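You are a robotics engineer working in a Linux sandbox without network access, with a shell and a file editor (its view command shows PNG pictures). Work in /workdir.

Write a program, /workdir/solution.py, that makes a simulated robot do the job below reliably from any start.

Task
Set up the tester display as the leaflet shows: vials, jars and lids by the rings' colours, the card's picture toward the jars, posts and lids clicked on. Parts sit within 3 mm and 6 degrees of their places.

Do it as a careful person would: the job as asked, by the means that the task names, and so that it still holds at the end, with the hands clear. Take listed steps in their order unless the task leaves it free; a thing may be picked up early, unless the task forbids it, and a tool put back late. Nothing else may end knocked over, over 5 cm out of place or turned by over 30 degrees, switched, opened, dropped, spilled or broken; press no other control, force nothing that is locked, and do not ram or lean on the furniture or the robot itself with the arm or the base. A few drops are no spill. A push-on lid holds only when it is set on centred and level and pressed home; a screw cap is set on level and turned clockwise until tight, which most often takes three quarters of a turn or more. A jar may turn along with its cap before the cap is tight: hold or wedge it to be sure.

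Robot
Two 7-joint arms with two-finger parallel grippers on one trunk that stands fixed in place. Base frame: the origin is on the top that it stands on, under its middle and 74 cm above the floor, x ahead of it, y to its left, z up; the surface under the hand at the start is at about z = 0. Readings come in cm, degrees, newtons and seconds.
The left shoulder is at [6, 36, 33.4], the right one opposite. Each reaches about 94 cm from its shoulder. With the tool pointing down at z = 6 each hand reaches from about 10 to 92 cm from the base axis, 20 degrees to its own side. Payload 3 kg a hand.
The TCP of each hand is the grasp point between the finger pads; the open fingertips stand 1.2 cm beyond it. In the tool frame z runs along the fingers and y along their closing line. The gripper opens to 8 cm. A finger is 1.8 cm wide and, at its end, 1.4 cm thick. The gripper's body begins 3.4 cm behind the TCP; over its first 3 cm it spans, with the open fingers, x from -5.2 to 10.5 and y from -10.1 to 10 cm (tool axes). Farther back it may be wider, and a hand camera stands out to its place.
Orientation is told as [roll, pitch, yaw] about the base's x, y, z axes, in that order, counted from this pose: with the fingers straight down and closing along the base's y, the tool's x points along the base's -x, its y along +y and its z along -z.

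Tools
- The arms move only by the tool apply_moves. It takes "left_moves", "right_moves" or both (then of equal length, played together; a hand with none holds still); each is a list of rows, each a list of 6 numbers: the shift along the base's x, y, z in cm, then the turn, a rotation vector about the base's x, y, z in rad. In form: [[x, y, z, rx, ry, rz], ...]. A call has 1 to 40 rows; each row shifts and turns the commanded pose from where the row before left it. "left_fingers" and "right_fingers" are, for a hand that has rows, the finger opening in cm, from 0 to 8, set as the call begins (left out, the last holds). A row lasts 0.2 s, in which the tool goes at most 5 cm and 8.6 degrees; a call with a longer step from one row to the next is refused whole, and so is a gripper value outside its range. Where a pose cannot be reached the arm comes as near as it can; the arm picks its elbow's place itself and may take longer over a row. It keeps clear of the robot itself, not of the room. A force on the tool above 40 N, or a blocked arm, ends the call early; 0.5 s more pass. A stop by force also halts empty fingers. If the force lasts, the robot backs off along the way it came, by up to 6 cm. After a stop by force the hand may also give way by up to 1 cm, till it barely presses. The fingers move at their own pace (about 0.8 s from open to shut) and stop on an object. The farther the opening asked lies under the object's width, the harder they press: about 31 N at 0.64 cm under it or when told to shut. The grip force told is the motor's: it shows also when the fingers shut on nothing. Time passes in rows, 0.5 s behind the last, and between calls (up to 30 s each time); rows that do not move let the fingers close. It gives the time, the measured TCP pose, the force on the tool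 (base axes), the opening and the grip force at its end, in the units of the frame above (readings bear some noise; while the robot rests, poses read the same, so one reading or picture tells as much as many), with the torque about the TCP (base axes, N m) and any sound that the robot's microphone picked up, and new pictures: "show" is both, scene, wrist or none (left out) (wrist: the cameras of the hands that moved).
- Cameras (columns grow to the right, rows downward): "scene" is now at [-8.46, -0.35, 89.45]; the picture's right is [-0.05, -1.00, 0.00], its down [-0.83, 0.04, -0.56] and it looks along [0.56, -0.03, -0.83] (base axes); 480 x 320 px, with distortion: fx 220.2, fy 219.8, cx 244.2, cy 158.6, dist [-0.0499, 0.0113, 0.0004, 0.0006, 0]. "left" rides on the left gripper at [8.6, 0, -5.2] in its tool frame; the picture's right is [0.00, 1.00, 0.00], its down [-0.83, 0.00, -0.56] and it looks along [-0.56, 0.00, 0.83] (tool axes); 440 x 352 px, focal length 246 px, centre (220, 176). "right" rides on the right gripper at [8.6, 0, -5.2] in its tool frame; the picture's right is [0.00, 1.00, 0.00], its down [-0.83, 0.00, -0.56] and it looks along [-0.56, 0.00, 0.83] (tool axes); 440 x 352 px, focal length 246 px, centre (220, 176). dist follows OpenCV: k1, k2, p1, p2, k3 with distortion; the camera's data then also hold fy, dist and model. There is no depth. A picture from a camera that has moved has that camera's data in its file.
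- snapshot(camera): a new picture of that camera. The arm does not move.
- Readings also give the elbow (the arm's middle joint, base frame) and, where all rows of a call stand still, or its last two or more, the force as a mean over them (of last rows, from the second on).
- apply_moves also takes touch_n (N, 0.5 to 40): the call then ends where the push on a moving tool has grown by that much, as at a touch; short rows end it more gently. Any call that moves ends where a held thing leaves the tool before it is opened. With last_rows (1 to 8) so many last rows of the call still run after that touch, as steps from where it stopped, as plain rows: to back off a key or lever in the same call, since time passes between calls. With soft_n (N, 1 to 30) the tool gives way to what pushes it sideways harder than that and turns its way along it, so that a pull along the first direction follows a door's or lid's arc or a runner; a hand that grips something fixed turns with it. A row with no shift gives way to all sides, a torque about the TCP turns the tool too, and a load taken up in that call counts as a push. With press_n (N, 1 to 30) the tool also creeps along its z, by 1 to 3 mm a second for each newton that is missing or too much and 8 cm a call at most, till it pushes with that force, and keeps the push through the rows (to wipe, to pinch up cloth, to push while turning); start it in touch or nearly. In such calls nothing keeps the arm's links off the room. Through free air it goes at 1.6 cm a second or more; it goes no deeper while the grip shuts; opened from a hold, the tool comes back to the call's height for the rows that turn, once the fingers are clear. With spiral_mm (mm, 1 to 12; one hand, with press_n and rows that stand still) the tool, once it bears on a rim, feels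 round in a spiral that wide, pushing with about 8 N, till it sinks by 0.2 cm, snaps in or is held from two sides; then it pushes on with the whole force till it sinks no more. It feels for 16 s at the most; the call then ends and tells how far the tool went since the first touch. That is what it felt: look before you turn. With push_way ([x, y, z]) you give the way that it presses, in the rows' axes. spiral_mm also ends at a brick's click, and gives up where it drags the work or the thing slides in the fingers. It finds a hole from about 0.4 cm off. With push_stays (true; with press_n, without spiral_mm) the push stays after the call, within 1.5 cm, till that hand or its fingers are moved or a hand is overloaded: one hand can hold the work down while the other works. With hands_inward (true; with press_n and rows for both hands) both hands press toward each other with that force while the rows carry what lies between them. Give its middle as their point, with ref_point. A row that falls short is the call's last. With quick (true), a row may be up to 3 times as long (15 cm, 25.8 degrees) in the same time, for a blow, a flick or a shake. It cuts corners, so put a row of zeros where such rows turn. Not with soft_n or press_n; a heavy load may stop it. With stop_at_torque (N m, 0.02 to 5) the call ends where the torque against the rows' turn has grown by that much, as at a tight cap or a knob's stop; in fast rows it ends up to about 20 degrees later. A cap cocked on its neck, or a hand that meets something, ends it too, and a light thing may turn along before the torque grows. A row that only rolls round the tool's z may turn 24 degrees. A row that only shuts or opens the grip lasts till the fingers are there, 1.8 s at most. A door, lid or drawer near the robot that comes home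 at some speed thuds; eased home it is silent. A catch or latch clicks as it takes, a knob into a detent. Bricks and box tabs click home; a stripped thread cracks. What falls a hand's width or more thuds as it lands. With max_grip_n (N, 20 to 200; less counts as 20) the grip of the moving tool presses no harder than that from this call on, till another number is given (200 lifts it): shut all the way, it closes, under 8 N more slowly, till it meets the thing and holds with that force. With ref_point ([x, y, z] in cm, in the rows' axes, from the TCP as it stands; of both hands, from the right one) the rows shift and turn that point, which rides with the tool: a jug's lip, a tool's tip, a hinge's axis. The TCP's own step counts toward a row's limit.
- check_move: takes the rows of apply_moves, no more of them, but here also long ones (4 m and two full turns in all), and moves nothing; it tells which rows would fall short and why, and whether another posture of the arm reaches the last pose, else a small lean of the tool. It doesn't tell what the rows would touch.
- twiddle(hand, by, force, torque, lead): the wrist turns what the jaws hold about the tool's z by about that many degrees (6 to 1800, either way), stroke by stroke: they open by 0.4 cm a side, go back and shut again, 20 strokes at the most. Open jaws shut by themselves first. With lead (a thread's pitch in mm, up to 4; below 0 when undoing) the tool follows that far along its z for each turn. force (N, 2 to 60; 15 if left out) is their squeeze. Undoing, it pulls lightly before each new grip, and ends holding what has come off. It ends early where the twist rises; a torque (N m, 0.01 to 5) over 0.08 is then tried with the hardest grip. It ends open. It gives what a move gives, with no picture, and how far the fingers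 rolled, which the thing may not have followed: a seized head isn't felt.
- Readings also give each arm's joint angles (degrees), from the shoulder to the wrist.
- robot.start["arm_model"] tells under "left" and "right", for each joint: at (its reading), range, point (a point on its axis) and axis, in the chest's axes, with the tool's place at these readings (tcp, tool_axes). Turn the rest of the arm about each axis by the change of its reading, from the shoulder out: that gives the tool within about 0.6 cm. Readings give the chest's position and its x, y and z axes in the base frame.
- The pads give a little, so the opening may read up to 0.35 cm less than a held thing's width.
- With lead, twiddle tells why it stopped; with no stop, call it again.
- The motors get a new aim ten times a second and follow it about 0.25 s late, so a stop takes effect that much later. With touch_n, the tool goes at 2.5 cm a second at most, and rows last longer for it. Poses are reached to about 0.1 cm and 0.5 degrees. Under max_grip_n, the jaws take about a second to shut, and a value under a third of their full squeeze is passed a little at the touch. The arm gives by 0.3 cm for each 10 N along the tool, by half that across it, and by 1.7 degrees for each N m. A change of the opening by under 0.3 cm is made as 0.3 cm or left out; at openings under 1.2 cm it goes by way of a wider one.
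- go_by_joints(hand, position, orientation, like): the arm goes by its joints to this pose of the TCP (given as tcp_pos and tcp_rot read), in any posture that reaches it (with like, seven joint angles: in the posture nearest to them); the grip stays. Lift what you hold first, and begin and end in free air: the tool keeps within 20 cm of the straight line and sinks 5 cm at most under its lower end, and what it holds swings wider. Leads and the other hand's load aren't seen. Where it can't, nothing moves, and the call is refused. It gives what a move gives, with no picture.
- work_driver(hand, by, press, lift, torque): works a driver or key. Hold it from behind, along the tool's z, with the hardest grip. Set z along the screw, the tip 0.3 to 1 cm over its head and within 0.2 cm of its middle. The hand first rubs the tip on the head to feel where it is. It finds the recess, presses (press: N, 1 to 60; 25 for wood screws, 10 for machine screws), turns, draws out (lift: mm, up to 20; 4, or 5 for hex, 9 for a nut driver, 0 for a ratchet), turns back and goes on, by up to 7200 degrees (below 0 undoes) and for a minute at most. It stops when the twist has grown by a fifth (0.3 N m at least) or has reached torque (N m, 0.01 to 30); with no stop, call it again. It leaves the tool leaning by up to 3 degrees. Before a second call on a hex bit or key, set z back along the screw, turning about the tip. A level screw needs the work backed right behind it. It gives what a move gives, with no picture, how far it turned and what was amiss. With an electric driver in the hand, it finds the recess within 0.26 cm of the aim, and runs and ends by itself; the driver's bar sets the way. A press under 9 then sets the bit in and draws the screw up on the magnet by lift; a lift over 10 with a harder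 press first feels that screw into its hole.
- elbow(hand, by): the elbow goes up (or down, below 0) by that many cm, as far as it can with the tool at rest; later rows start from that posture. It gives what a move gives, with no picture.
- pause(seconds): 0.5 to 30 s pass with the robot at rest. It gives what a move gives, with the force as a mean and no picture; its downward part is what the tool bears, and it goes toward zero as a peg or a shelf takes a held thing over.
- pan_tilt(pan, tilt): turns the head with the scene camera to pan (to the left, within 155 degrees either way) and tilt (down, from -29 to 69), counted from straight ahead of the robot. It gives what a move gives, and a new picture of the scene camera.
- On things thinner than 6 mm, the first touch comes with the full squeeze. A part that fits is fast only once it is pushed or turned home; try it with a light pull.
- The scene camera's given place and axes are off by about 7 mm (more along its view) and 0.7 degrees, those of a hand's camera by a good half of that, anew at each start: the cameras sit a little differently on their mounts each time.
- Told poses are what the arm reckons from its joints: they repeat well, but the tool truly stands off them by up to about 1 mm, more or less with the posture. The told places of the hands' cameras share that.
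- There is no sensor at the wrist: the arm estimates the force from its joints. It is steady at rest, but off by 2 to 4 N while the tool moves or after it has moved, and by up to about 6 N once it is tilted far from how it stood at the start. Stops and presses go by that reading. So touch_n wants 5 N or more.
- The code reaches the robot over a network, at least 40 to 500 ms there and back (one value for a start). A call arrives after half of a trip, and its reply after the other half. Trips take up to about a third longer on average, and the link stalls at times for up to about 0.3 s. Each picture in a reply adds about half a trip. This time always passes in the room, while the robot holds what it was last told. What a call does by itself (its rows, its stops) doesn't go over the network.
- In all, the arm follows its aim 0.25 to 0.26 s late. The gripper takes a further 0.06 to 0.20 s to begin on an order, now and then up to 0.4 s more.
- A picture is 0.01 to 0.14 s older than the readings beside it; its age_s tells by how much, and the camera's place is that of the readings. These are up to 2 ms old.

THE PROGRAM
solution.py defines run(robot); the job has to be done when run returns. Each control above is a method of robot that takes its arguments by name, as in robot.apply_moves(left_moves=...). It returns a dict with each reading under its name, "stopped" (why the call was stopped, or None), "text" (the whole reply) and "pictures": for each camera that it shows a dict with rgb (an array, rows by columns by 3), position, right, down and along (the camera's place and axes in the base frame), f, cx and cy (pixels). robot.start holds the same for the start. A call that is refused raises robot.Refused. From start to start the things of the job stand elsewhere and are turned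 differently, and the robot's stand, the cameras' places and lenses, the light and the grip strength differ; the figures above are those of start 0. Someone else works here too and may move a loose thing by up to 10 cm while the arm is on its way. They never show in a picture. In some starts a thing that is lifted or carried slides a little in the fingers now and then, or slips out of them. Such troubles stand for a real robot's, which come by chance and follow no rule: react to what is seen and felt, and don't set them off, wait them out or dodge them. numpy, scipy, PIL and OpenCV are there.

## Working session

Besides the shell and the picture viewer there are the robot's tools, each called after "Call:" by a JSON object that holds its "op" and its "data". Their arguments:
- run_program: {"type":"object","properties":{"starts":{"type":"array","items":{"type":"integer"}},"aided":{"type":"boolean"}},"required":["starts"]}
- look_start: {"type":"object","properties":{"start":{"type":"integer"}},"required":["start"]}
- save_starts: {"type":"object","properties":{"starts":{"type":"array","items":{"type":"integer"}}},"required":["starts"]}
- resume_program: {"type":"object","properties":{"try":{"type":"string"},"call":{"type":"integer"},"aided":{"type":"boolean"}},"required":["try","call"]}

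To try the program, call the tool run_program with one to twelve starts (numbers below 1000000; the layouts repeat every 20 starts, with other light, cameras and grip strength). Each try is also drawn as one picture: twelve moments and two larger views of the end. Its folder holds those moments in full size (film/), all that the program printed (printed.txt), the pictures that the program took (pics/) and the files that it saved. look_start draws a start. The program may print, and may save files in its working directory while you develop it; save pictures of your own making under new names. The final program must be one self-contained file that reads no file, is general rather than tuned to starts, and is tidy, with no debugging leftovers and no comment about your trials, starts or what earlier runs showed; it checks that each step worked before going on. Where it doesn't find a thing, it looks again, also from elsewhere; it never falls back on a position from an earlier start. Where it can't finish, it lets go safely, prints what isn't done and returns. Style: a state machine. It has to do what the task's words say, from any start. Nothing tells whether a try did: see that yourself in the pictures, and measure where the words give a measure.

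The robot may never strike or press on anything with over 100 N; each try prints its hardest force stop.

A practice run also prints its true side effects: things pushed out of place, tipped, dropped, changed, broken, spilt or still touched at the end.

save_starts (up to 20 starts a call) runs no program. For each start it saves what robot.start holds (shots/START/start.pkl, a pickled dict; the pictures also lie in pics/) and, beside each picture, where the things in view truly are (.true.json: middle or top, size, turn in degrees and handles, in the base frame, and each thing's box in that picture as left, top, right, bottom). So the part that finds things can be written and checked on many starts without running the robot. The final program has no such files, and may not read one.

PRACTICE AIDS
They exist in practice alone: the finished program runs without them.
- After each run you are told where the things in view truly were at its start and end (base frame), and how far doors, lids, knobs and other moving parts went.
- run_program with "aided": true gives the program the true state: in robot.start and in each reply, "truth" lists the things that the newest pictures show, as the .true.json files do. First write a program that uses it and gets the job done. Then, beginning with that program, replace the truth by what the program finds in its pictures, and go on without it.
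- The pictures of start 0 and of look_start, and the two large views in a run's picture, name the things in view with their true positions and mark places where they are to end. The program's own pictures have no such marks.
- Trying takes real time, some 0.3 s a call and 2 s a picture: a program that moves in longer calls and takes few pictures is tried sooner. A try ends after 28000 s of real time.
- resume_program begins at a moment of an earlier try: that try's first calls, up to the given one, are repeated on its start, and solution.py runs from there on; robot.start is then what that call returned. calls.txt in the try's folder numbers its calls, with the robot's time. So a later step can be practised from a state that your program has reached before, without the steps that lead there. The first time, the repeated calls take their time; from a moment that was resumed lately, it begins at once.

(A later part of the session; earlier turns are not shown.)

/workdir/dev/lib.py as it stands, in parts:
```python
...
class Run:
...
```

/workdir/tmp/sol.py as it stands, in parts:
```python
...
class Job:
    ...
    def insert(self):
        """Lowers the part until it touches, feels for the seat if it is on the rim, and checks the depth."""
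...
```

View /workdir/runs/042_start91/film.png

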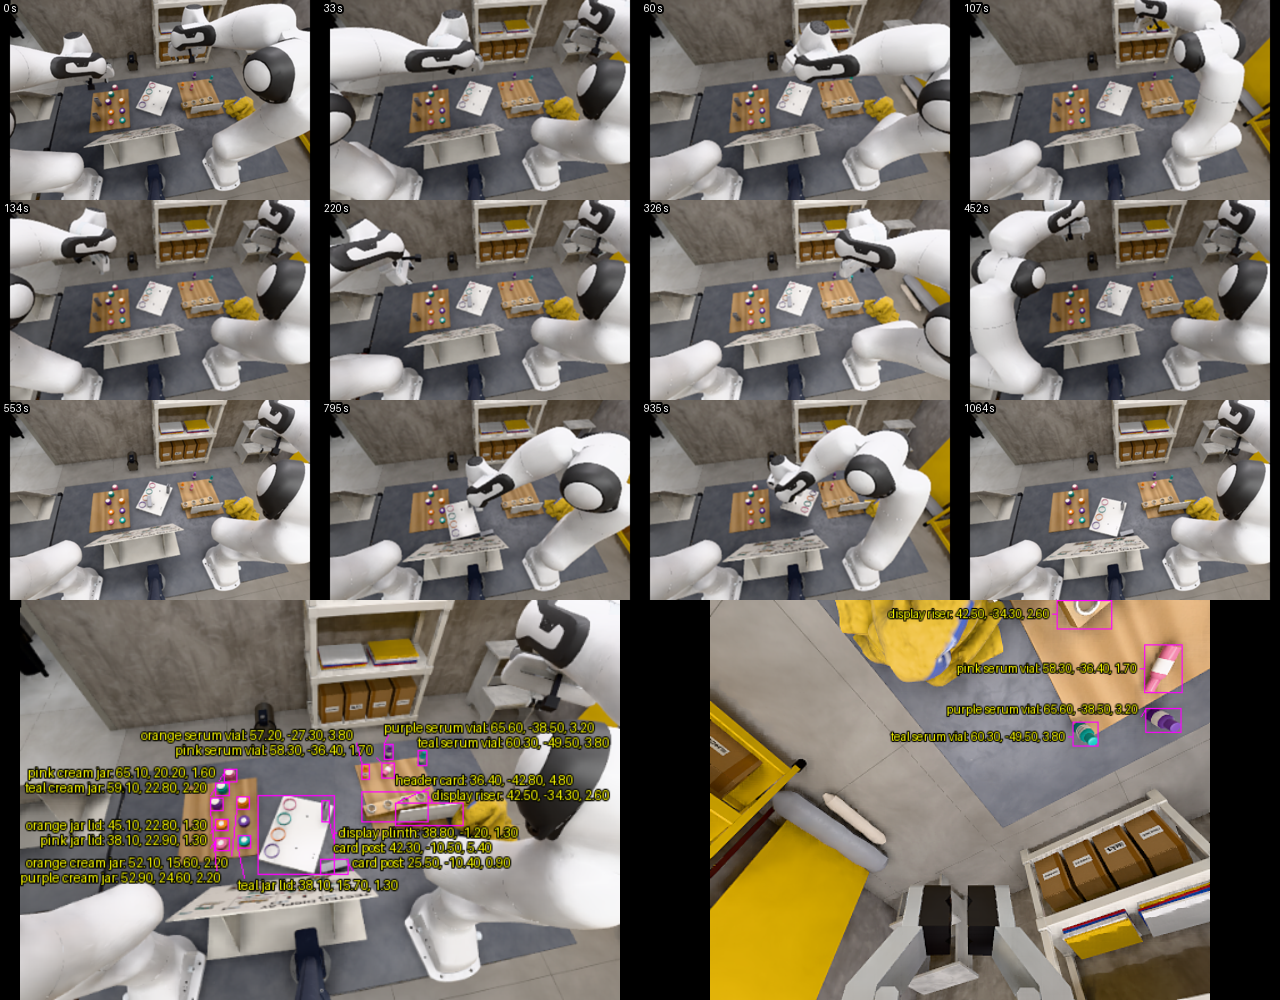

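```bash
cd /workdir/runs/042_start91; sed -n '154,385p' log.txt | grep -v "apply\|go_by" | cut -c1-190
```

```text
[ 75   144s r 191] == grasp post 
[ 78   149s r 196] == carry post 
[ 80   154s r 203] !! TROUBLE carry post the left hand was stopped: stopped in row 15 (left hand): the held thing left the tool; the commanded pose is now the measured one
[ 80   154s r 203] == recover post h7.78 off [0.06 0.37]
[ 83   158s r 207] == choose_part post 
[ 83   158s r 207] == find_parts post 
[ 87   166s r 213]     pic 20 right
[ 87   166s r 231]   find 20 post q0.00 v0.00 
[ 87   166s r 231]   find 20 pink jar q0.00 v0.00 
[ 87   166s r 231]   find 20 orange jar q0.95 v1.00 (51.94,15.77,0.47) y3.2 t1.1
[ 87   166s r 247]   find 20 post q0.00 v0.00 
[ 87   166s r 247]   find 20 pink jar q0.00 v0.00 
[ 90   200s r 270]     pic 21 scene
[ 93   205s r 275]     pic 22 left
[ 93   205s r 291]   find 22 post q0.00 v0.00 
[ 98   228s r 307]     pic 23 right
[ 98   228s r 330]   find 23 post q0.67 v0.87 (39.44,-35.86,0.14) y82.5 t3.5
[ 98   228s r 369]   find 23 post q0.67 v0.87 (39.44,-35.86,0.14) y82.5 t3.5
[ 98   228s r 369] == choose_part post 
[ 98   228s r 369]   plan post (40.94,30.53,0.51) y90.1 t0.2 ('right', (6.0, 1.8, 0.0, 0.0, 0.0, 0.0, 0.0), 90, -29, np.float64(1.0)) 0.0s
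[ 98   228s r 370]   plan post (39.44,-35.86,0.14) y-97.5 t3.5 ('left', (6.0, 2.6, 0.0, 90, 0.0, 0.0, 0.4), 172, -119, np.float64(2.86)) 0.5s
[ 98   228s r 370] == approach post 
[ 98   228s r 370]   plan post (39.44,-35.86,0.14) y-97.5 t3.5 ('left', (6.0, 2.6, 0.0, 90, 0.0, 0.0, 0.4), 172, -119, np.float64(2.86)) 0.5s
[103   269s r 398]     pic 24 left
[103   269s r 399]   match 24 post q0.47 v0.93 (39.15,-35.51,1.75) y-91.4 t5.3 d [-0.3   0.35  1.61]
[103   269s r 409]   find 24 post q0.00 v0.00 
[103   269s r 409]   plan post (39.15,-35.51,1.75) y-91.4 t5.3 ('left', (6.4, 1.8, 0.0, 0.0, 15, 0.0, 0.6), -91, 151, np.float64(5.65)) 0.4s
[106   284s r 420]     pic 25 left
[106   284s r 420]   match 25 post q0.16 v0.98 (39.23,-35.77,1.60) y-86.2 t4.1 d [ 0.09 -0.26 -0.15]
[106   284s r 438]   find 25 post q0.00 v0.00 
[106   284s r 438] !! TROUBLE approach post it is not where it was
[106   284s r 438] == recover post 
[108   301s r 450] == choose_part post 
[108   301s r 451] == find_parts post 
[112   308s r 456]     pic 26 right
[112   308s r 473]   find 26 post q0.00 v0.00 
[115   328s r 488]     pic 27 scene
[118   334s r 494]     pic 28 left
[118   334s r 511]   find 28 post q0.00 v0.00 
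[123   361s r 531]     pic 29 right
[123   361s r 548]   find 29 post q0.00 v0.00 
[127   385s r 565]     pic 30 right
[127   385s r 591]   find 30 post q0.00 v0.00 
[131   409s r 608]     pic 31 right
[131   409s r 632]   find 31 post q0.00 v0.00 
[135   431s r 647]     pic 32 right
[135   431s r 668]   find 32 post q0.00 v0.00 
[140   454s r 685]     pic 33 left
[140   454s r 727]   find 33 post q0.66 v1.00 (100.27,12.89,0.73) y96.3 t86.4
[140   454s r 762]   find 33 post q0.66 v1.00 (100.27,12.89,0.73) y96.3 t86.4
[140   454s r 762] == choose_part post 
[140   454s r 762]   plan post (40.94,30.53,0.50) y90.1 t0.2 ('right', (6.0, 1.8, 0.0, 0.0, 0.0, 0.0, 0.0), 90, -29, np.float64(1.0)) 0.0s
[140   454s r 762]   plan post (100.27,12.89,0.73) y-83.7 t86.4 None 0.2s
[140   454s r 762] == approach post 
[140   454s r 762]   plan post (40.94,30.53,0.50) y90.1 t0.2 ('right', (6.0, 1.8, 0.0, 0.0, 0.0, 0.0, 0.0), 90, -29, np.float64(1.0)) 0.0s
[145   493s r 789]     pic 34 right
[145   493s r 789]   match 34 post q0.95 v1.00 (41.00,30.46,0.40) y89.9 t0.2 d [ 0.06 -0.07 -0.11]
[145   493s r 789]   plan post (40.96,30.50,0.49) y90.1 t0.2 ('right', (6.0, 1.8, 0.0, 0.0, 0.0, 0.0, 0.0), 90, -29, np.float64(1.0)) 0.1s
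[147   496s r 791]     pic 35 right
[147   496s r 793]   match 35 post q0.85 v1.00 (41.00,30.44,0.57) y90.3 t0.1 d [ 0.04 -0.06  0.09]
[147   496s r 793] == grasp post 
[150   501s r 798] == carry post 
[152   506s r 805] == align post 
[153   506s r 806]     pic 36 right
[153   506s r 806]   held post q0.82 v0.71 meas [ 0.11 -0.18 -0.14  0.81  0.06 -0.26] sd [0.11 0.08 0.09 0.58 0.59 0.65] used [ 0.04 -0.05 -0.09  0.08 -0.01 -0.06]
[153   506s r 807]   match 36 plinth q0.95 v0.50 (51.98,-6.98,0.03) y150.9 t0.1 d [-0.07  0.04  0.03]
[155   509s r 811]     pic 37 right
[155   509s r 811]   held post q0.88 v0.72 meas [ 0.06 -0.12 -0.03  0.52  0.09 -0.18] sd [0.11 0.08 0.09 0.58 0.59 0.66] used [ 0.02 -0.02 -0.01  0.05  0.01 -0.03]
[155   509s r 812]   match 37 plinth q0.99 v0.31 (51.99,-6.98,0.02) y151.0 t0.2 d [ 0.01  0.   -0.01]
[155   509s r 812] == insert post 
[158   513s r 818] == press post h0.14 off [ 0.06 -0.01]
[162   520s r 830] == release post h0.00 off [0.11 0.02]
[164   522s r 832] == verify post h-0.10 off [0.11 0.  ]
[165   522s r 833]     pic 38 right
[165   522s r 833]   match 38 plinth q0.97 v0.49 (52.02,-7.00,0.02) y151.0 t0.2 d [ 0.04 -0.02  0.  ]
[165   522s r 833]   match 38 post q0.94 v1.00 (54.74,-16.64,1.36) y-29.0 t0.3 d [ 0.03 -0.04 -0.07]
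[165   522s r 833] == choose_part post 
[165   522s r 833]   plan post (100.27,12.89,0.73) y-83.7 t86.4 None 0.5s
[165   522s r 833] == size_up post 
[170   534s r 845]     pic 39 left
[170   534s r 871]   find 39 post q0.00 v0.00 
[170   534s r 871] !! TROUBLE size_up post it is not where it was
[170   534s r 871] == recover post 
[172   550s r 881] == choose_part post 
[172   550s r 881] == find_parts post 
[174   553s r 885]     pic 40 scene
[177   558s r 890]     pic 41 left
[177   558s r 943]   find 41 post q0.00 v0.00 
[182   588s r 964]     pic 42 right
[182   588s r1000]   find 42 post q0.00 v0.00 
[186   609s r1015]     pic 43 right
[186   609s r1036]   find 43 post q0.00 v0.00 
[190   632s r1052]     pic 44 right
[190   632s r1080]   find 44 post q0.00 v0.00 
[194   655s r1096]     pic 45 right
[194   655s r1118]   find 45 post q0.00 v0.00 
[199   682s r1137]     pic 46 left
[199   682s r1161]   find 46 post q0.00 v0.00 
[204   709s r1179]     pic 47 right
[204   709s r1200]   find 47 post q0.00 v0.00 
[208   732s r1215]     pic 48 right
[208   732s r1216]   find 48 post q1.00 v0.97 (54.71,-16.44,1.19) y150.3 t0.6
[208   732s r1216] == choose_part post 
[208   732s r1216]   plan post (54.71,-16.44,1.19) y-29.7 t0.6 ('right', (6.0, 1.8, 0.0, 0.0, 0.0, 0.0, 0.0), -30, -29, np.float64(1.53)) 0.1s
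[208   732s r1216] == approach post 
[208   732s r1217]   plan post (54.71,-16.44,1.19) y-29.7 t0.6 ('right', (6.0, 1.8, 0.0, 0.0, 0.0, 0.0, 0.0), -30, -29, np.float64(1.53)) 0.1s
[212   740s r1223]     pic 49 right
[212   740s r1223]   match 49 post q0.89 v0.95 (54.89,-16.76,1.23) y-29.0 t0.8 d [ 0.17 -0.32  0.04]
[212   740s r1224]   plan post (54.73,-16.64,1.39) y-29.2 t0.3 ('right', (6.0, 1.8, 0.0, 0.0, 0.0, 0.0, 0.0), -29, -29, np.float64(1.37)) 0.1s
[214   742s r1226]     pic 50 right
[214   742s r1226]   match 50 post q0.63 v0.91 (54.76,-16.67,1.26) y-28.6 t1.2 d [ 0.03 -0.04 -0.13]
[214   742s r1238]   find 50 post q0.61 v0.92 (54.76,-16.67,1.26) y-28.6 t1.3
[214   742s r1238] == grasp post 
[217   758s r1250] == carry post 
[219   762s r1256] == align post 
[220   762s r1257]     pic 51 right
[220   762s r1257]   held post q0.91 v0.73 meas [-0.26 -0.26 -0.14  1.48 -2.64 -0.2 ] sd [0.11 0.08 0.09 0.58 0.59 0.65] used [-0.26 -0.26 -0.14  1.48 -2.64 -0.2 ]
[220   762s r1257]   match 51 plinth q0.00 v0.89 (51.73,-7.02,-0.01) y151.3 t0.0 d [-0.29 -0.02 -0.03]
[220   762s r1258]   find 51 plinth q0.00 v0.00 
```

```bash
cd /workdir/dev; cat > /workdir/tmp/v91.py <<'E'
import sys; sys.path.insert(0,'/workdir/dev')
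from lib import *
R=Run('042_start91')
ims=[cv2.resize(cv2.imread(R.pics[n-1]),None,fx=1.4,fy=1.4,interpolation=cv2.INTER_CUBIC) for n in (20,23,24,36,38,48)]
cv2.imwrite('/workdir/tmp/m91.png',np.vstack([np.hstack(ims[i:i+2]) for i in (0,2,4)]))
E
python3 /workdir/tmp/v91.py; cat p3_vision.py
```

```text
# ----------------------------------------------------------------------------------- vision

CHANNELS = (*COLOURS, "coloured", "wood", "neutral", "light")


@cache
def look_of(paint):
    """What a paint is expected to show in a view's channels: on a side, and on a face that looks up."""
    if paint and paint.startswith("dark"):
        return [look[:-1] + [-0.6] for look in look_of(paint.split()[1])]
    lights = {"white": (0.3, 1.0), "grey": (-0.5, 0.3), "shade": (-0.6, -0.6), "black": (-1.3, -1.3), "steel": (0.2, 0.2),
              "wood": (-0.5, 0.3)}.get(paint, (0.0, 0.0))
    blends = {None: {"wood": 0.4, "neutral": 0.6}, "print": {"teal": 0.45, "neutral": 0.55},
              "pale": {"teal": 0.22, "wood": 0.2, "neutral": 0.58}}
    shares = blends.get(paint, {paint if paint in CHANNELS else "neutral": 1.0})
    return [[shares.get(channel, 0.0) for channel in CHANNELS[:-1]] + [light] for light in lights]


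def looks_along(shape, pose, eye, rays):
    """How far off a posed shape is along each ray (inf beside it), and what the channels should show there."""
    reach, index, face = shape.cast(apply(inverse(pose), eye), rays @ pose[:3, :3])
    upward = np.abs(pose[2, :3]).argmax()
    lit = face == (upward if shape.symmetry or upward == 2 else 0)
    looks = np.array([look_of(solid.paint) for solid in shape.solids] + [look_of(None)])
    return reach, looks[index, lit.astype(int)]


def ramp(value, start, end):
    return np.clip((value - start) / (end - start), 0, 1)


def white_balance(rgb):
    """Channel gains that turn the prevailing colour of a picture, that of the table, into grey."""
    pixels = rgb[rgb.shape[0] // 12:rgb.shape[0] * 2 // 3].reshape(-1, 3).astype(float)
    pixels = pixels[(pixels.max(axis=1) < 235) & (pixels.min(axis=1) > 25)]
    tints = np.log(pixels) - np.log(pixels).mean(axis=1, keepdims=True)
    tint = np.median(tints, axis=0)
    for reach in (0.2, 0.12, 0.08):
        off = np.linalg.norm(tints - tint, axis=1)
        tint = np.median(tints[off <= max(reach, np.percentile(off, 10))], axis=0)
    return np.exp(tint.max() - tint)


class View:
    """A picture, the camera's pose, and for each pixel how much it looks like each paint."""

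    def __init__(self, picture, gains, mount=None):
        rgb, self.focal = np.asarray(picture["rgb"], np.uint8), picture["f"]
        self.centre = np.array([picture["cx"], picture["cy"]]) - 0.5
        if picture.get("dist") is not None:
            ideal = np.array([[self.focal, 0, self.centre[0]], [0, self.focal, self.centre[1]], [0, 0, 1]])
            lens = ideal.copy()
            lens[1, 1] = picture.get("fy", self.focal)
            rgb = cv2.undistort(rgb, lens, np.asarray(picture["dist"], float), None, ideal)
        axes = Rotation.from_matrix(np.array([picture[key] for key in ("right", "down", "along")]).T)
        self.told = pose_of(picture["position"], axes.as_matrix())
        self.pose = self.told if mount is None else self.told @ mount
        self.size = np.array(rgb.shape[1::-1])
        self.linear = (rgb.astype(np.float32) / 255) ** 2
        self.channels, self.yellow = self.classify(cv2.GaussianBlur(rgb.astype(np.float32) / 255, (0, 0), 0.6), gains)
        self.blurred, self.blockers = {}, []

    @staticmethod
    def classify(rgb, gains):
        burnt, rgb = ramp(rgb, 0.92, 0.98), rgb * gains.astype(np.float32)
        likely = rgb.max(axis=2, keepdims=True).repeat(3, axis=2)       # what an over-exposed channel would show
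        likely[..., 0] = np.maximum(likely[..., 0], 1.7 * rgb[..., 1] - 0.7 * rgb[..., 2])
        rgb = rgb + burnt * (likely - rgb)
        hue = cv2.cvtColor(rgb, cv2.COLOR_RGB2HSV)[..., 0]
        strength = np.ptp(rgb, axis=2) / (rgb.max(axis=2) + 0.04)

        def tint(middle, width, faint):
            return ramp(np.abs(wrap(hue - middle)), 1.7 * width, width) * ramp(strength, faint, faint + 0.2)

        warm = tint(28, 13, 0.2)
        deep = ramp((rgb[..., 0] - rgb[..., 1]) / (rgb[..., 0] + 0.04), 0.31, 0.42)
        colours = [tint(338, 16, 0.12), tint(168, 25, 0.12), warm * deep, tint(272, 22, 0.1)]
        light = np.log(rgb.mean(axis=2) + 0.05)
        channels = [*colours, np.max(colours, axis=0), warm * (1 - deep), ramp(strength, 0.42, 0.17), light]
        return np.stack(channels, axis=-1).astype(np.float32), tint(50, 5, 0.55)

    @property
    def eye(self):
        return self.pose[:3, 3]

    def project(self, points):
        local = (points - self.eye) @ self.pose[:3, :3]
        return local[..., :2] / np.maximum(local[..., 2:], 1e-3) * self.focal + self.centre

    def on_level(self, pixels, z):
        """Where the rays through these pixels meet the height z."""
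        rays = np.column_stack([(pixels - self.centre) / self.focal, np.ones(len(pixels))]) @ self.pose[:3, :3].T
        return self.eye + rays * ((z - self.eye[2]) / np.minimum(rays[:, 2], -1e-3))[:, None]

    def inside(self, pixels, margin=3):
        return np.all((pixels > margin) & (pixels < self.size - 1 - margin), axis=-1)

    def channels_at(self, pixels, blur=0):
        if blur not in self.blurred:
            self.blurred[blur] = cv2.blur(self.channels, (2 * blur + 1, 2 * blur + 1))
        pixels = np.clip(pixels + 0.5, 0, self.size - 1).astype(np.int32)
        return self.blurred[blur].reshape(-1, len(CHANNELS)).take(pixels[..., 1] * self.size[0] + pixels[..., 0], axis=0)

    def near_paint(self, points, paint, pixels):
        size = 2 * int(pixels) + 1
        mask = cv2.dilate((self.channels[..., CHANNELS.index(paint)] > 0.5).astype(np.uint8), np.ones((size, size)))
        column, row = np.rint(self.project(points)).astype(int).T
        return mask[row, column] > 0

    def may_hide(self, shape, pose, bodies):
        """Those of the bodies, and of the view's own blockers, that are in line with a shape."""
        def cone(shape, pose):
            toward = apply(pose, shape.middle) - self.eye
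            return unit(toward), np.arcsin(min(1.0, (shape.radius + 1) / np.linalg.norm(toward)))

        axis, width = cone(shape, pose)
        bodies = [(body, *cone(*body)) for body in [*self.blockers, *bodies]]
        return [body for body, toward, wide in bodies if toward @ axis > np.cos(min(np.pi, width + wide))]

    def meets(self, points, bodies):
        """On the rays through these points: how far behind each the nearest body is, and its look."""
        rays, reach = unit(points - self.eye), np.linalg.norm(points - self.eye, axis=1)
        nearest, looks = np.full(len(points), np.inf), np.zeros((len(points), len(CHANNELS)))
        for shape, pose in bodies:
            toward = apply(pose, shape.middle) - self.eye
            near = np.flatnonzero(toward @ toward - (rays @ toward) ** 2 < shape.radius ** 2)
            if len(near):
                met, look = looks_along(shape, pose, self.eye, rays[near])
                nearer = met < nearest[near]
                nearest[near[nearer]], looks[near[nearer]] = met[nearer], look[nearer]
        return nearest - reach, looks


@dataclass
class Outline:
    """Points on the lines that a shape shows to an eye, in the shape's frame."""
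    points: np.ndarray
    across: np.ndarray      # unit vectors across the lines, square to the line of sight
    length: np.ndarray      # less than 1 for foreshortened lines
    looks: np.ndarray       # what the channels should show on either side
    depth: np.ndarray       # how far behind the line the shape is on that side (inf beside it)

    @property
    def step(self):
        return self.looks[:, 0] - self.looks[:, 1]

    @property
    def matters(self):
        return np.minimum((self.step ** 2).sum(axis=1), 1) * self.length

    def only(self, keep):
        return Outline(*(values[keep] for values in vars(self).values()))

    def distinct(self):
        return self.only(((self.step ** 2).sum(axis=1) > 0.12) & (self.matters > 0.03))


def outline_of(shape, pose, eye, spacing, blur):
    points, tangents = shape.edges(apply(inverse(pose), eye), spacing)
    sights = points - apply(inverse(pose), eye)
    across = np.cross(unit(sights), tangents)
    across, length = unit(across), np.linalg.norm(across, axis=1)

    def either_side(offset):
        rays = unit(sights[:, None] + across[:, None] * [[offset], [-offset]]).reshape(-1, 3)
        met, looks = looks_along(shape, pose, eye, rays @ pose[:3, :3].T)
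        return met.reshape(-1, 2) - np.linalg.norm(sights, axis=1)[:, None], looks.reshape(-1, 2, len(CHANNELS))

    behind, sharp = either_side(0.015)
    shows = (np.abs(behind).min(axis=1) < 0.3) & (behind.max(axis=1) > -0.1)
    points, sights, across, length, sharp = (values[shows] for values in (points, sights, across, length, sharp))
    behind, looks = either_side(blur)
    outline = Outline(points, across, length, looks, behind)
    return outline.only(((sharp[:, 0] - sharp[:, 1] - 0.5 * outline.step) * outline.step).sum(axis=1) > 0).distinct()


def evidence(step, measured):
    """How well measured changes across lines agree with the expected ones, 1 at best."""
    return np.clip(np.einsum("...c,...c", unit(step).astype(np.float32), measured) / 0.6, -0.5, 1)


@dataclass
class Match:
    pose: np.ndarray
    quality: float = 0.0        # the share of the outline in view that the picture bears out
    in_view: float = 0.0        # the share of the outline that is in the picture and not hidden
    painted: float = 0.0        # how well the shape's own paints show within it
    covariance: np.ndarray = None

    @property
    def score(self):
        """How sure it is that this is the thing, when nothing says that it should be here."""
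        return self.quality * self.painted * min(1.0, 0.25 + self.in_view / 1.2)


def find_edges(view, outline, pose, reach):
    """Looks across the outline for edges: their offsets in pixels, their weights, the normals."""
    points = apply(pose, outline.points)
    pixels = view.project(points)
    normals = unit(view.project(points + 0.01 * outline.across @ pose[:3, :3].T) - pixels)
    offsets = np.arange(-reach - 1.5, reach + 1.6, 0.5)
    line = pixels[:, None] + normals[:, None] * offsets[:, None]
    along = normals[:, None, ::-1] * [0.8, -0.8]
    profile = sum(cv2.remap(view.linear, (line + k * along).astype(np.float32), None, cv2.INTER_CUBIC,
                            borderMode=cv2.BORDER_REPLICATE) for k in (-1, 0, 1)) / 3
    slope = np.linalg.norm(profile[:, 2:] - profile[:, :-2], axis=2)
    before, middle, after = slope[:, 1:-3], slope[:, 2:-2], slope[:, 3:-1]
    level = np.linalg.norm(profile[:, 6:] + profile[:, :-6], axis=2) / 2 + 0.02
    channels = view.channels_at(line)
    agrees = evidence(outline.step[:, None], channels[:, 6:] - channels[:, :-6])
    weight = (middle >= before) & (middle > after)
    weight = weight * ramp(middle / level, 0.03, 0.2) * ramp(agrees, 0.0, 0.4)
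    best = (weight * np.exp(-(offsets[3:-3] / (reach + 0.5)) ** 2)).argmax(axis=1)
    at = np.arange(len(best)), best
    bend = np.minimum(before[at] - 2 * middle[at] + after[at], -1e-9)
    return offsets[3:-3][best] + np.clip(0.25 * (before[at] - after[at]) / bend, -0.3, 0.3), weight[at], normals


def visible_outline(view, shape, pose, bodies):
    """The part of a shape's outline that the view should show among the bodies, and its share of the whole."""
    pixel = max(np.linalg.norm(apply(pose, shape.middle) - view.eye), 8.0) / view.focal
    whole = outline_of(shape, pose, view.eye, 3 * pixel, 1.3 * pixel)
    sides = whole.points[:, None] + whole.across[:, None] * [[2.5 * pixel], [-2.5 * pixel]]
    behind, backdrop = view.meets(apply(pose, sides).reshape(-1, 3), bodies)
    behind, backdrop = behind.reshape(-1, 2), backdrop.reshape(whole.looks.shape)
    covered = behind < whole.depth - 2 * pixel
    whole.looks, whole.depth = np.where(covered[..., None], backdrop, whole.looks), np.where(covered, np.inf, whole.depth)
    shows = view.inside(view.project(apply(pose, whole.points))) & (behind.min(axis=1) > -0.25 - 5 * pixel)
    wood = CHANNELS.index("wood")
    on_board = np.isinf(whole.depth) & (view.channels_at(view.project(apply(pose, sides)))[..., wood] > 0.5)
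    blends_in = (on_board & (whole.looks[:, ::-1, wood] == 1)).any(axis=1)
    return whole.only(shows & ~blends_in).distinct(), shows.mean() if len(shows) else 0.0


def bias_of(view, shape, pose):
    """The covariance of what no number of edge points averages out: blur, shading and the camera's own error."""
    sight = apply(pose, shape.middle) - view.eye
    distance, size = np.linalg.norm(sight), np.sort(shape.half)[1:].mean()
    edge = 0.01 + 0.25 * distance / view.focal
    about_middle = covariance_of([0.03 + 0.003 * distance] * 3 + [0.1 + np.degrees(edge / size)] * 3)
    about_middle[:3, :3] += np.outer(sight, sight) * (edge / size) ** 2
    to_origin = np.eye(6)
    to_origin[:3, 3:] = np.cross(np.eye(3), pose[:3, :3] @ shape.middle)
    return to_origin @ about_middle @ to_origin.T


def fit(view, shape, anchor, doubt, blockers=(), reaches=(5, 3, 2, 1.5, 1.5), start=None):
    """Moves a shape, within the covariance `doubt` of a pose, until its outline lies on the picture's edges."""
    pose, stiffness = anchor if start is None else start, np.linalg.inv(doubt)
    blockers = view.may_hide(shape, pose, blockers)
    for reach in reaches:
        outline, in_view = visible_outline(view, shape, pose, blockers)
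        if len(outline.points) < 12:
            return Match(pose)
        offsets, weights, normals = find_edges(view, outline, pose, reach)
        points = apply(pose, outline.points)
        pixels = view.project(points)
        shifts = np.column_stack([((view.project(points + 1e-4 * axis) - pixels) * normals).sum(axis=1) / 1e-4
                                  for axis in np.eye(3)])
        jacobian = np.hstack([shifts, np.cross(points - pose[:3, 3], shifts)])
        trust = weights * outline.matters
        trust = trust / 0.3 ** 2 / max(1.0, np.sqrt(trust.sum() / 10))
        twist, pull = np.zeros(6), stiffness @ twist_between(pose, anchor)
        for slack in np.geomspace(reach, max(0.5, reach / 4), 5):
            robust = trust / (1 + ((offsets - jacobian @ twist) / slack) ** 2) ** 2
            covariance = np.linalg.inv(jacobian.T @ (jacobian * robust[:, None]) + stiffness)
            twist = covariance @ (jacobian.T @ (robust * offsets) + pull)
        pose = nudged(pose, twist)
    on_edge = np.minimum(2 * weights, 1) * ramp(np.abs(offsets - jacobian @ twist), 1.3, 0.6)
    pinning = outline.matters[:, None] * outline.across ** 2
    pinned = ((on_edge @ pinning + 1) / (pinning.sum(axis=0) + 1))[shape.half.argmax()]
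    sides = view.channels_at(pixels[:, None] + normals[:, None] * np.array([1.5, -1.5])[:, None])
    own = np.isfinite(outline.depth)
    paints = outline.looks[own][:, :-1].argmax(axis=1)
    shown = sides[own][np.arange(len(paints)), paints]
    painted = min([1.0] + [np.mean(shown[paints == paint]) + 2.0 / np.sum(paints == paint) for paint in np.unique(paints)])
    quality = np.average(on_edge, weights=outline.matters) * ramp(pinned, -0.2, 0.5)
    return Match(pose, quality, in_view, ramp(painted, 0.0, 0.35), covariance + bias_of(view, shape, pose))


def best_fit(view, shape, pose, doubt, blockers=()):
    """As `fit`, but tried from all round the pose where the outline may have caught on a wrong edge."""
    best = fit(view, shape, pose, doubt, blockers)
    if best.quality < 0.93 and best.in_view > 0.1:
        step = 4 * np.linalg.norm(apply(pose, shape.skin) - view.eye, axis=1).min() / view.focal
        for shift in ((0, 0, 0), (1, 0, 0), (-1, 0, 0), (0, 1, 0), (0, -1, 0)):
            match = fit(view, shape, pose, doubt, blockers, (2.5, 2, 1.5, 1.5), shifted(pose, step * np.array(shift)))
            best = match if match.quality > best.quality + 0.02 else best
    return best


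def stands_out(view, shape, pose, bodies, paint):
    """False if other bodies of the same paint account for what is seen within a shape's outline as well as it does."""
    corners = view.project(apply(pose, shape.skin))
    pixels = np.stack(np.meshgrid(*np.linspace(corners.min(axis=0), corners.max(axis=0), 16).T), axis=-1).reshape(-1, 2)
    rays, channel = unit(view.on_level(pixels, 0.0) - view.eye), CHANNELS.index(paint)
    reach, looks = looks_along(shape, pose, view.eye, rays)
    met = np.isfinite(reach) & view.inside(pixels)
    behind, backdrop = view.meets(view.eye + rays[met] * reach[met, None], view.may_hide(shape, pose, bodies))
    seen = ramp(view.channels_at(pixels[met])[:, channel], 0.05, 0.5)
    gains = (np.abs(seen - backdrop[:, channel]) - np.abs(seen - looks[met, channel]))[behind > -0.3]
    return backdrop[behind > -0.3, channel].sum() < 0.25 * len(gains) or gains.sum() > 0.06 * len(gains)


def template_of(shape, pose, eye, slack):
    """A thinned outline for searching, kept for eyes that look from about the same direction."""
    toward = apply(inverse(pose), eye) - shape.middle
    key = (np.abs(pose[2, :3]).argmax(), round(np.degrees(np.arctan2(toward[1], toward[0])) / 15), round(np.log(slack) * 3),
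           round(np.degrees(np.arccos(unit(toward)[2])) / 8), round(np.log(np.linalg.norm(toward)) * 4))
    if key not in shape.templates:
        outline = outline_of(shape, pose, eye, slack, 0.7 * slack)
        draw = np.random.default_rng(0).random(len(outline.matters)) ** (1 / outline.matters)
        shape.templates[key] = outline.only(np.argsort(-draw)[:96])
    return shape.templates[key]


def grid(middle, radius, step, height):
    line = np.arange(-radius, radius + step / 2, step)
    x, y = np.meshgrid(line, line)
    return np.stack([x + middle[0], y + middle[1], 0 * x + height], axis=-1)[np.hypot(x, y) <= radius + step]


def search_rims(view, rims, height, middle, radius, count=3):
    """The likeliest (x, y, yaw) of a pattern of thin white lines at a height, given as points (x, y, weight)."""
    cell, margin = 0.25, 14.0
    ridges = cv2.morphologyEx(np.sqrt(view.linear).min(axis=2), cv2.MORPH_TOPHAT, np.ones((11, 11)))
    line = np.arange(-radius - margin, radius + margin, cell)
    x, y = np.meshgrid(line + middle[0], line + middle[1])
    pixels = view.project(np.stack([x, y, 0 * x + height], axis=-1)).astype(np.float32)
    level = cv2.remap(ramp(ridges, 0.06, 0.35), pixels, None, cv2.INTER_LINEAR)
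    level = cv2.dilate(level, np.ones((3, 3))) - 0.7 * cv2.blur(level, (13, 13))
    found, bins = [], np.arange(-margin - cell / 2, margin + cell, cell)
    for yaw in range(0, 180, 2):
        across, along = (rims[:, :2] @ turn("z", yaw)[:2, :2].T).T
        kernel = np.histogram2d(along, across, bins, weights=rims[:, 2])[0]
        agrees = cv2.filter2D(level, -1, kernel, borderType=cv2.BORDER_CONSTANT)
        best = agrees.argmax()
        found.append((agrees.flat[best], x.flat[best], y.flat[best], yaw))
    places = []
    for _, *place in sorted(found, reverse=True):
        if len(places) < count and all(np.hypot(*np.subtract(place, other)[:2]) > 2 for other in places):
            places.append(place)
    return places


def search(view, shape, rest, middle, radius, paint=None, count=4):
    """The likeliest poses of a shape that rests as in `rest`, turned anyhow, within `radius` of `middle`."""
    centre = apply(rest, shape.middle)
    rest = shifted(rest, -centre * [1, 1, 0])
    distance = np.linalg.norm(view.eye - [middle[0], middle[1], centre[2]])
    slack = max(2 * distance / view.focal, shape.radius / 14)
    spots = grid(middle, radius, 1.4 * slack, centre[2])
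    spots = spots[view.inside(view.project(spots))]
    if paint is not None:
        spots = spots[view.near_paint(spots, paint, shape.half[:2].max() * view.focal / distance)]
    period = shape.symmetry if abs(rest[2, 2]) > 0.999 else 360
    span = np.linalg.norm(apply(rest, shape.skin)[:, :2], axis=1).max()
    yaws = np.linspace(0, period, max(1, int(np.radians(period) * span / slack / 1.2)), endpoint=False)
    tiles = np.floor(spots[:, :2] / (0.3 * distance))
    found = []
    for tile in np.unique(tiles, axis=0):
        for yaw in yaws:
            origins, turned = spots[(tiles == tile).all(axis=1)] * [1, 1, 0], upright(0, 0, 0, yaw) @ rest
            template = template_of(shape, turned, view.eye - origins.mean(axis=0), slack)
            points, across = apply(turned, template.points), slack * template.across @ turned[:3, :3].T
            total, blur = np.zeros(len(origins)), int(0.8 * slack * view.focal / np.linalg.norm(view.eye - origins[0]))
            for stage, keep in ((slice(0, 16), 20 + len(origins) // 8), (slice(16, 48), 10), (slice(48, 96), 2)):
                ahead, behind = (view.project(origins[:, None] + points[stage] + side * across[stage]) for side in (1, -1))
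                agrees = evidence(template.step[stage], view.channels_at(ahead, blur) - view.channels_at(behind, blur))
                total = total + np.where(view.inside(ahead), agrees, 0.15).sum(axis=1)
                best = np.argsort(-total)[:keep]
                origins, total = origins[best], total[best]
            found += [(score / max(len(points), 24), shifted(turned, origin)) for score, origin in zip(total, origins)]
    poses = []
    for _, pose in sorted(found, key=lambda entry: -entry[0]):
        if len(poses) < count and all(shape.separation(pose, other) > 4 * slack for other in poses):
            poses.append(pose)
    return poses
```

View /workdir/tmp/m91.png

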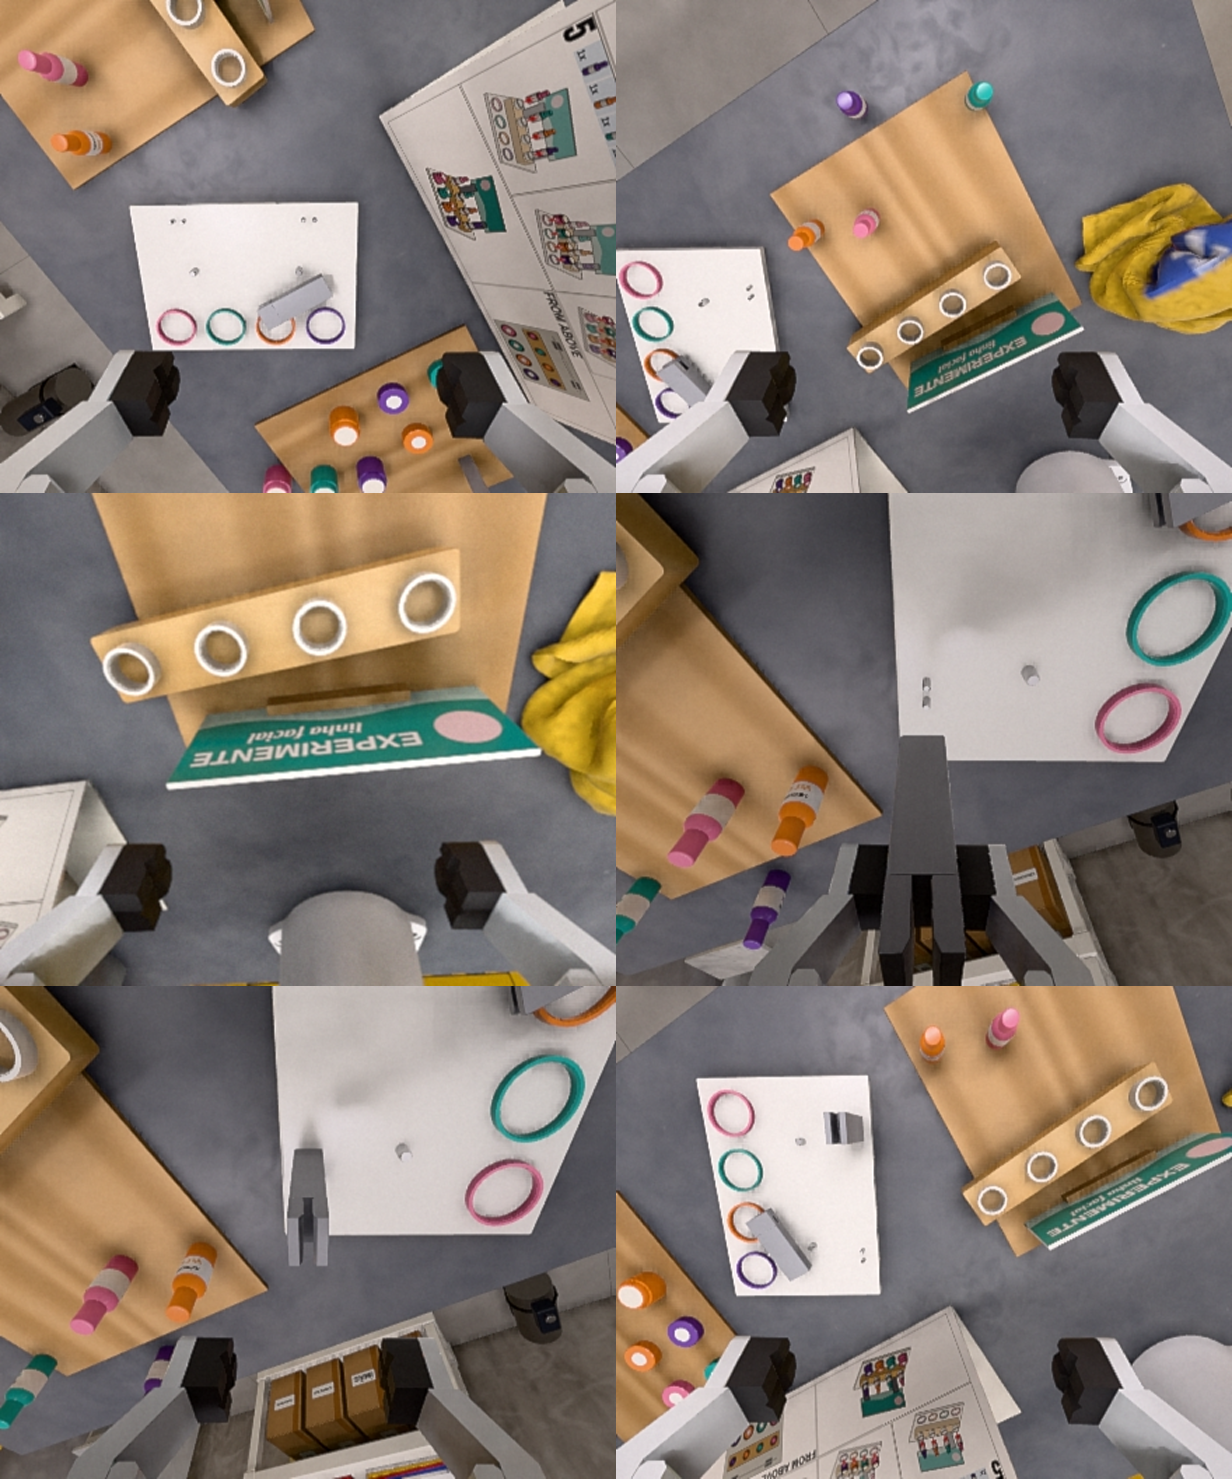

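```bash
cd /workdir/dev; sed -n '93,260p' p1_geom.py
```

```text
# ----------------------------------------------------------------------------------- solids


class Box:
    def __init__(self, paint, x, y, z):
        self.paint = paint
        self.low, self.high = np.array([x, y, z], float).T
        self.middle, self.half = (self.low + self.high) / 2, (self.high - self.low) / 2

    def hit(self, eye, rays):
        """How far along each ray the solid is met (inf if not), and the axis of the face met."""
        safe = np.where(np.abs(rays) < 1e-9, 1e-9, rays)
        first, second = (self.low - eye) / safe, (self.high - eye) / safe
        entries = np.minimum(first, second)
        near, far = entries.max(axis=1), np.maximum(first, second).min(axis=1)
        return np.where((near < far) & (near > 0), near, np.inf), entries.argmax(axis=1)

    def distance(self, points):
        beyond = np.abs(points - self.middle) - self.half
        return np.linalg.norm(np.maximum(beyond, 0), axis=-1) + np.minimum(beyond.max(axis=-1), 0)

    def edges(self, eye, spacing):
        """Points along the lines that may show in a picture, and the lines' directions."""
        points, tangents = [], []
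        for axis in range(3):
            along = spread(self.half[axis], spacing)
            for first in (-1, 1):
                for second in (-1, 1):
                    corner = self.middle + np.roll([0, first, second], axis) * self.half
                    points.append(corner + np.outer(along, np.eye(3)[axis]))
                    tangents.append(np.tile(np.eye(3)[axis], (len(along), 1)))
        return np.vstack(points), np.vstack(tangents)


class Tube:
    """An upright cylinder, hollow if it has a bore."""

    def __init__(self, paint, radius, z, bore=0.0, at=(0.0, 0.0)):
        self.paint, self.radius, self.bore = paint, radius, bore
        self.low, self.high = np.array([*np.subtract(at, radius), z[0]]), np.array([*np.add(at, radius), z[1]])
        self.middle, self.half = (self.low + self.high) / 2, (self.high - self.low) / 2

    def hit(self, eye, rays):
        eye = eye - self.middle
        square = np.maximum((rays[:, :2] ** 2).sum(axis=1), 1e-12)
        closest = -(rays[:, :2] @ eye[:2]) / square
        miss = eye[:2] @ eye[:2] - square * closest ** 2
        hits = []
        for radius, side in ((self.radius, -1), (self.bore, 1)):
            reach = closest + side * np.sqrt(np.maximum(radius ** 2 - miss, 0) / square)
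            met = (miss < radius ** 2 - 1e-9) & (np.abs(eye[2] + reach * rays[:, 2]) <= self.half[2])
            hits.append(np.where(met & (reach > 0), reach, np.inf))
        rise = np.where(np.abs(rays[:, 2]) < 1e-9, 1e-9, rays[:, 2])
        reach = (-np.sign(rise) * self.half[2] - eye[2]) / rise
        off = np.linalg.norm(eye[:2] + reach[:, None] * rays[:, :2], axis=1)
        hits.append(np.where((off <= self.radius) & (off >= self.bore) & (reach > 0), reach, np.inf))
        return np.min(hits, axis=0), np.where(np.argmin(hits, axis=0) == 2, 2, 0)

    def distance(self, points):
        offset = points - self.middle
        beyond = np.stack([np.linalg.norm(offset[..., :2], axis=-1) - self.radius,
                           np.abs(offset[..., 2]) - self.half[2]], axis=-1)
        return np.linalg.norm(np.maximum(beyond, 0), axis=-1) + np.minimum(beyond.max(axis=-1), 0)

    def edges(self, eye, spacing):
        points, tangents = [], []
        for radius in (self.radius, self.bore) if self.bore else (self.radius,):
            angle = np.linspace(0, 2 * np.pi, max(10, int(2 * np.pi * radius / spacing)), endpoint=False)
            outward = np.stack([np.cos(angle), np.sin(angle), 0 * angle], axis=1)
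            for side in (-1, 1):
                points.append(self.middle + radius * outward + side * self.half[2] * UP)
                tangents.append(np.cross(UP, outward))
        toward = (eye - self.middle)[:2]
        if np.hypot(*toward) > self.radius:
            along = spread(self.half[2], spacing)
            for side in (-1, 1):
                angle = np.arctan2(toward[1], toward[0]) + side * np.arccos(self.radius / np.hypot(*toward))
                flank = self.middle + self.radius * np.array([np.cos(angle), np.sin(angle), 0])
                points.append(flank + np.outer(along, UP))
                tangents.append(np.tile(UP, (len(along), 1)))
        return np.vstack(points), np.vstack(tangents)


class Slanted:
    """A solid that is set at a pose of its own within its body."""

    def __init__(self, solid, pose):
        self.solid, self.pose, self.back, self.paint = solid, pose, inverse(pose), solid.paint

    def hit(self, eye, rays):
        return self.solid.hit(apply(self.back, eye), rays @ self.pose[:3, :3])

    def distance(self, points):
        return self.solid.distance(apply(self.back, points))

    def edges(self, eye, spacing):
        points, tangents = self.solid.edges(apply(self.back, eye), spacing)
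        return apply(self.pose, points), tangents @ self.pose[:3, :3].T


def spread(half, spacing):
    count = max(1, int(round(2 * half / spacing)))
    return ((np.arange(count) + 0.5) / count * 2 - 1) * half


class Shape:
    """A rigid body made of solids.

    `symmetry` is the turn about z that maps it onto itself (0: any).
    """

    def __init__(self, solids, symmetry=360):
        self.solids, self.symmetry = solids, symmetry
        self.skin = self.edges(np.array([50.0, 0, 0]), 0.5)[0]
        self.middle = (self.skin.min(axis=0) + self.skin.max(axis=0)) / 2
        self.half = self.skin.max(axis=0) - self.middle
        self.radius = np.linalg.norm(self.half)
        self.templates = {}

    @cached_property
    def core(self):
        """The first solid alone: the one on which other things rest."""
        return Shape(self.solids[:1], min(self.symmetry, 180))

    def edges(self, eye, spacing):
        points, tangents = zip(*(solid.edges(eye, spacing) for solid in self.solids))
        return np.vstack(points), np.vstack(tangents)

    def cast(self, eye, rays):
        """Per ray: how far the body is, which solid is met (-1: none), and the axis of the face met."""
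        reach, face = np.array([solid.hit(eye, rays) for solid in self.solids]).transpose(1, 0, 2)
        index, each = reach.argmin(axis=0), np.arange(len(rays))
        return reach[index, each], np.where(np.isfinite(reach[index, each]), index, -1), face[index, each]

    def distance(self, points):
        return min(solid.distance(points).min() for solid in self.solids)

    def nearest_alike(self, pose, other):
        """Of the poses that look just like `pose`, the one that is nearest to `other`."""
        axes = pose[:3, :3].T @ other[:3, :3]
        spin = np.degrees(np.arctan2(axes[1, 0] - axes[0, 1], axes[0, 0] + axes[1, 1]))
        return pose @ upright(0, 0, 0, spin - wrap(spin, self.symmetry) if self.symmetry else spin)

    def separation(self, pose, other):
        """How far any point of the body moves at most between two poses."""
        moves = apply(self.nearest_alike(pose, other), self.skin) - apply(other, self.skin)
        return np.linalg.norm(moves, axis=1).max()


def gap_between(shape, pose, other, other_pose, enough=4.0):
    """The clearance between two bodies, exact only where it is less than `enough`."""
    gap = enough
    for first, second, relative in ((shape, other, inverse(other_pose) @ pose),
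                                    (other, shape, inverse(pose) @ other_pose)):
        if np.linalg.norm(apply(relative, first.middle) - second.middle) > first.radius + second.radius + enough:
            break
        points = apply(relative, first.skin)
        points = points[np.all(np.abs(points - second.middle) < second.half + enough, axis=1)]
        if len(points):
            gap = min(gap, second.distance(points))
    return gap
```

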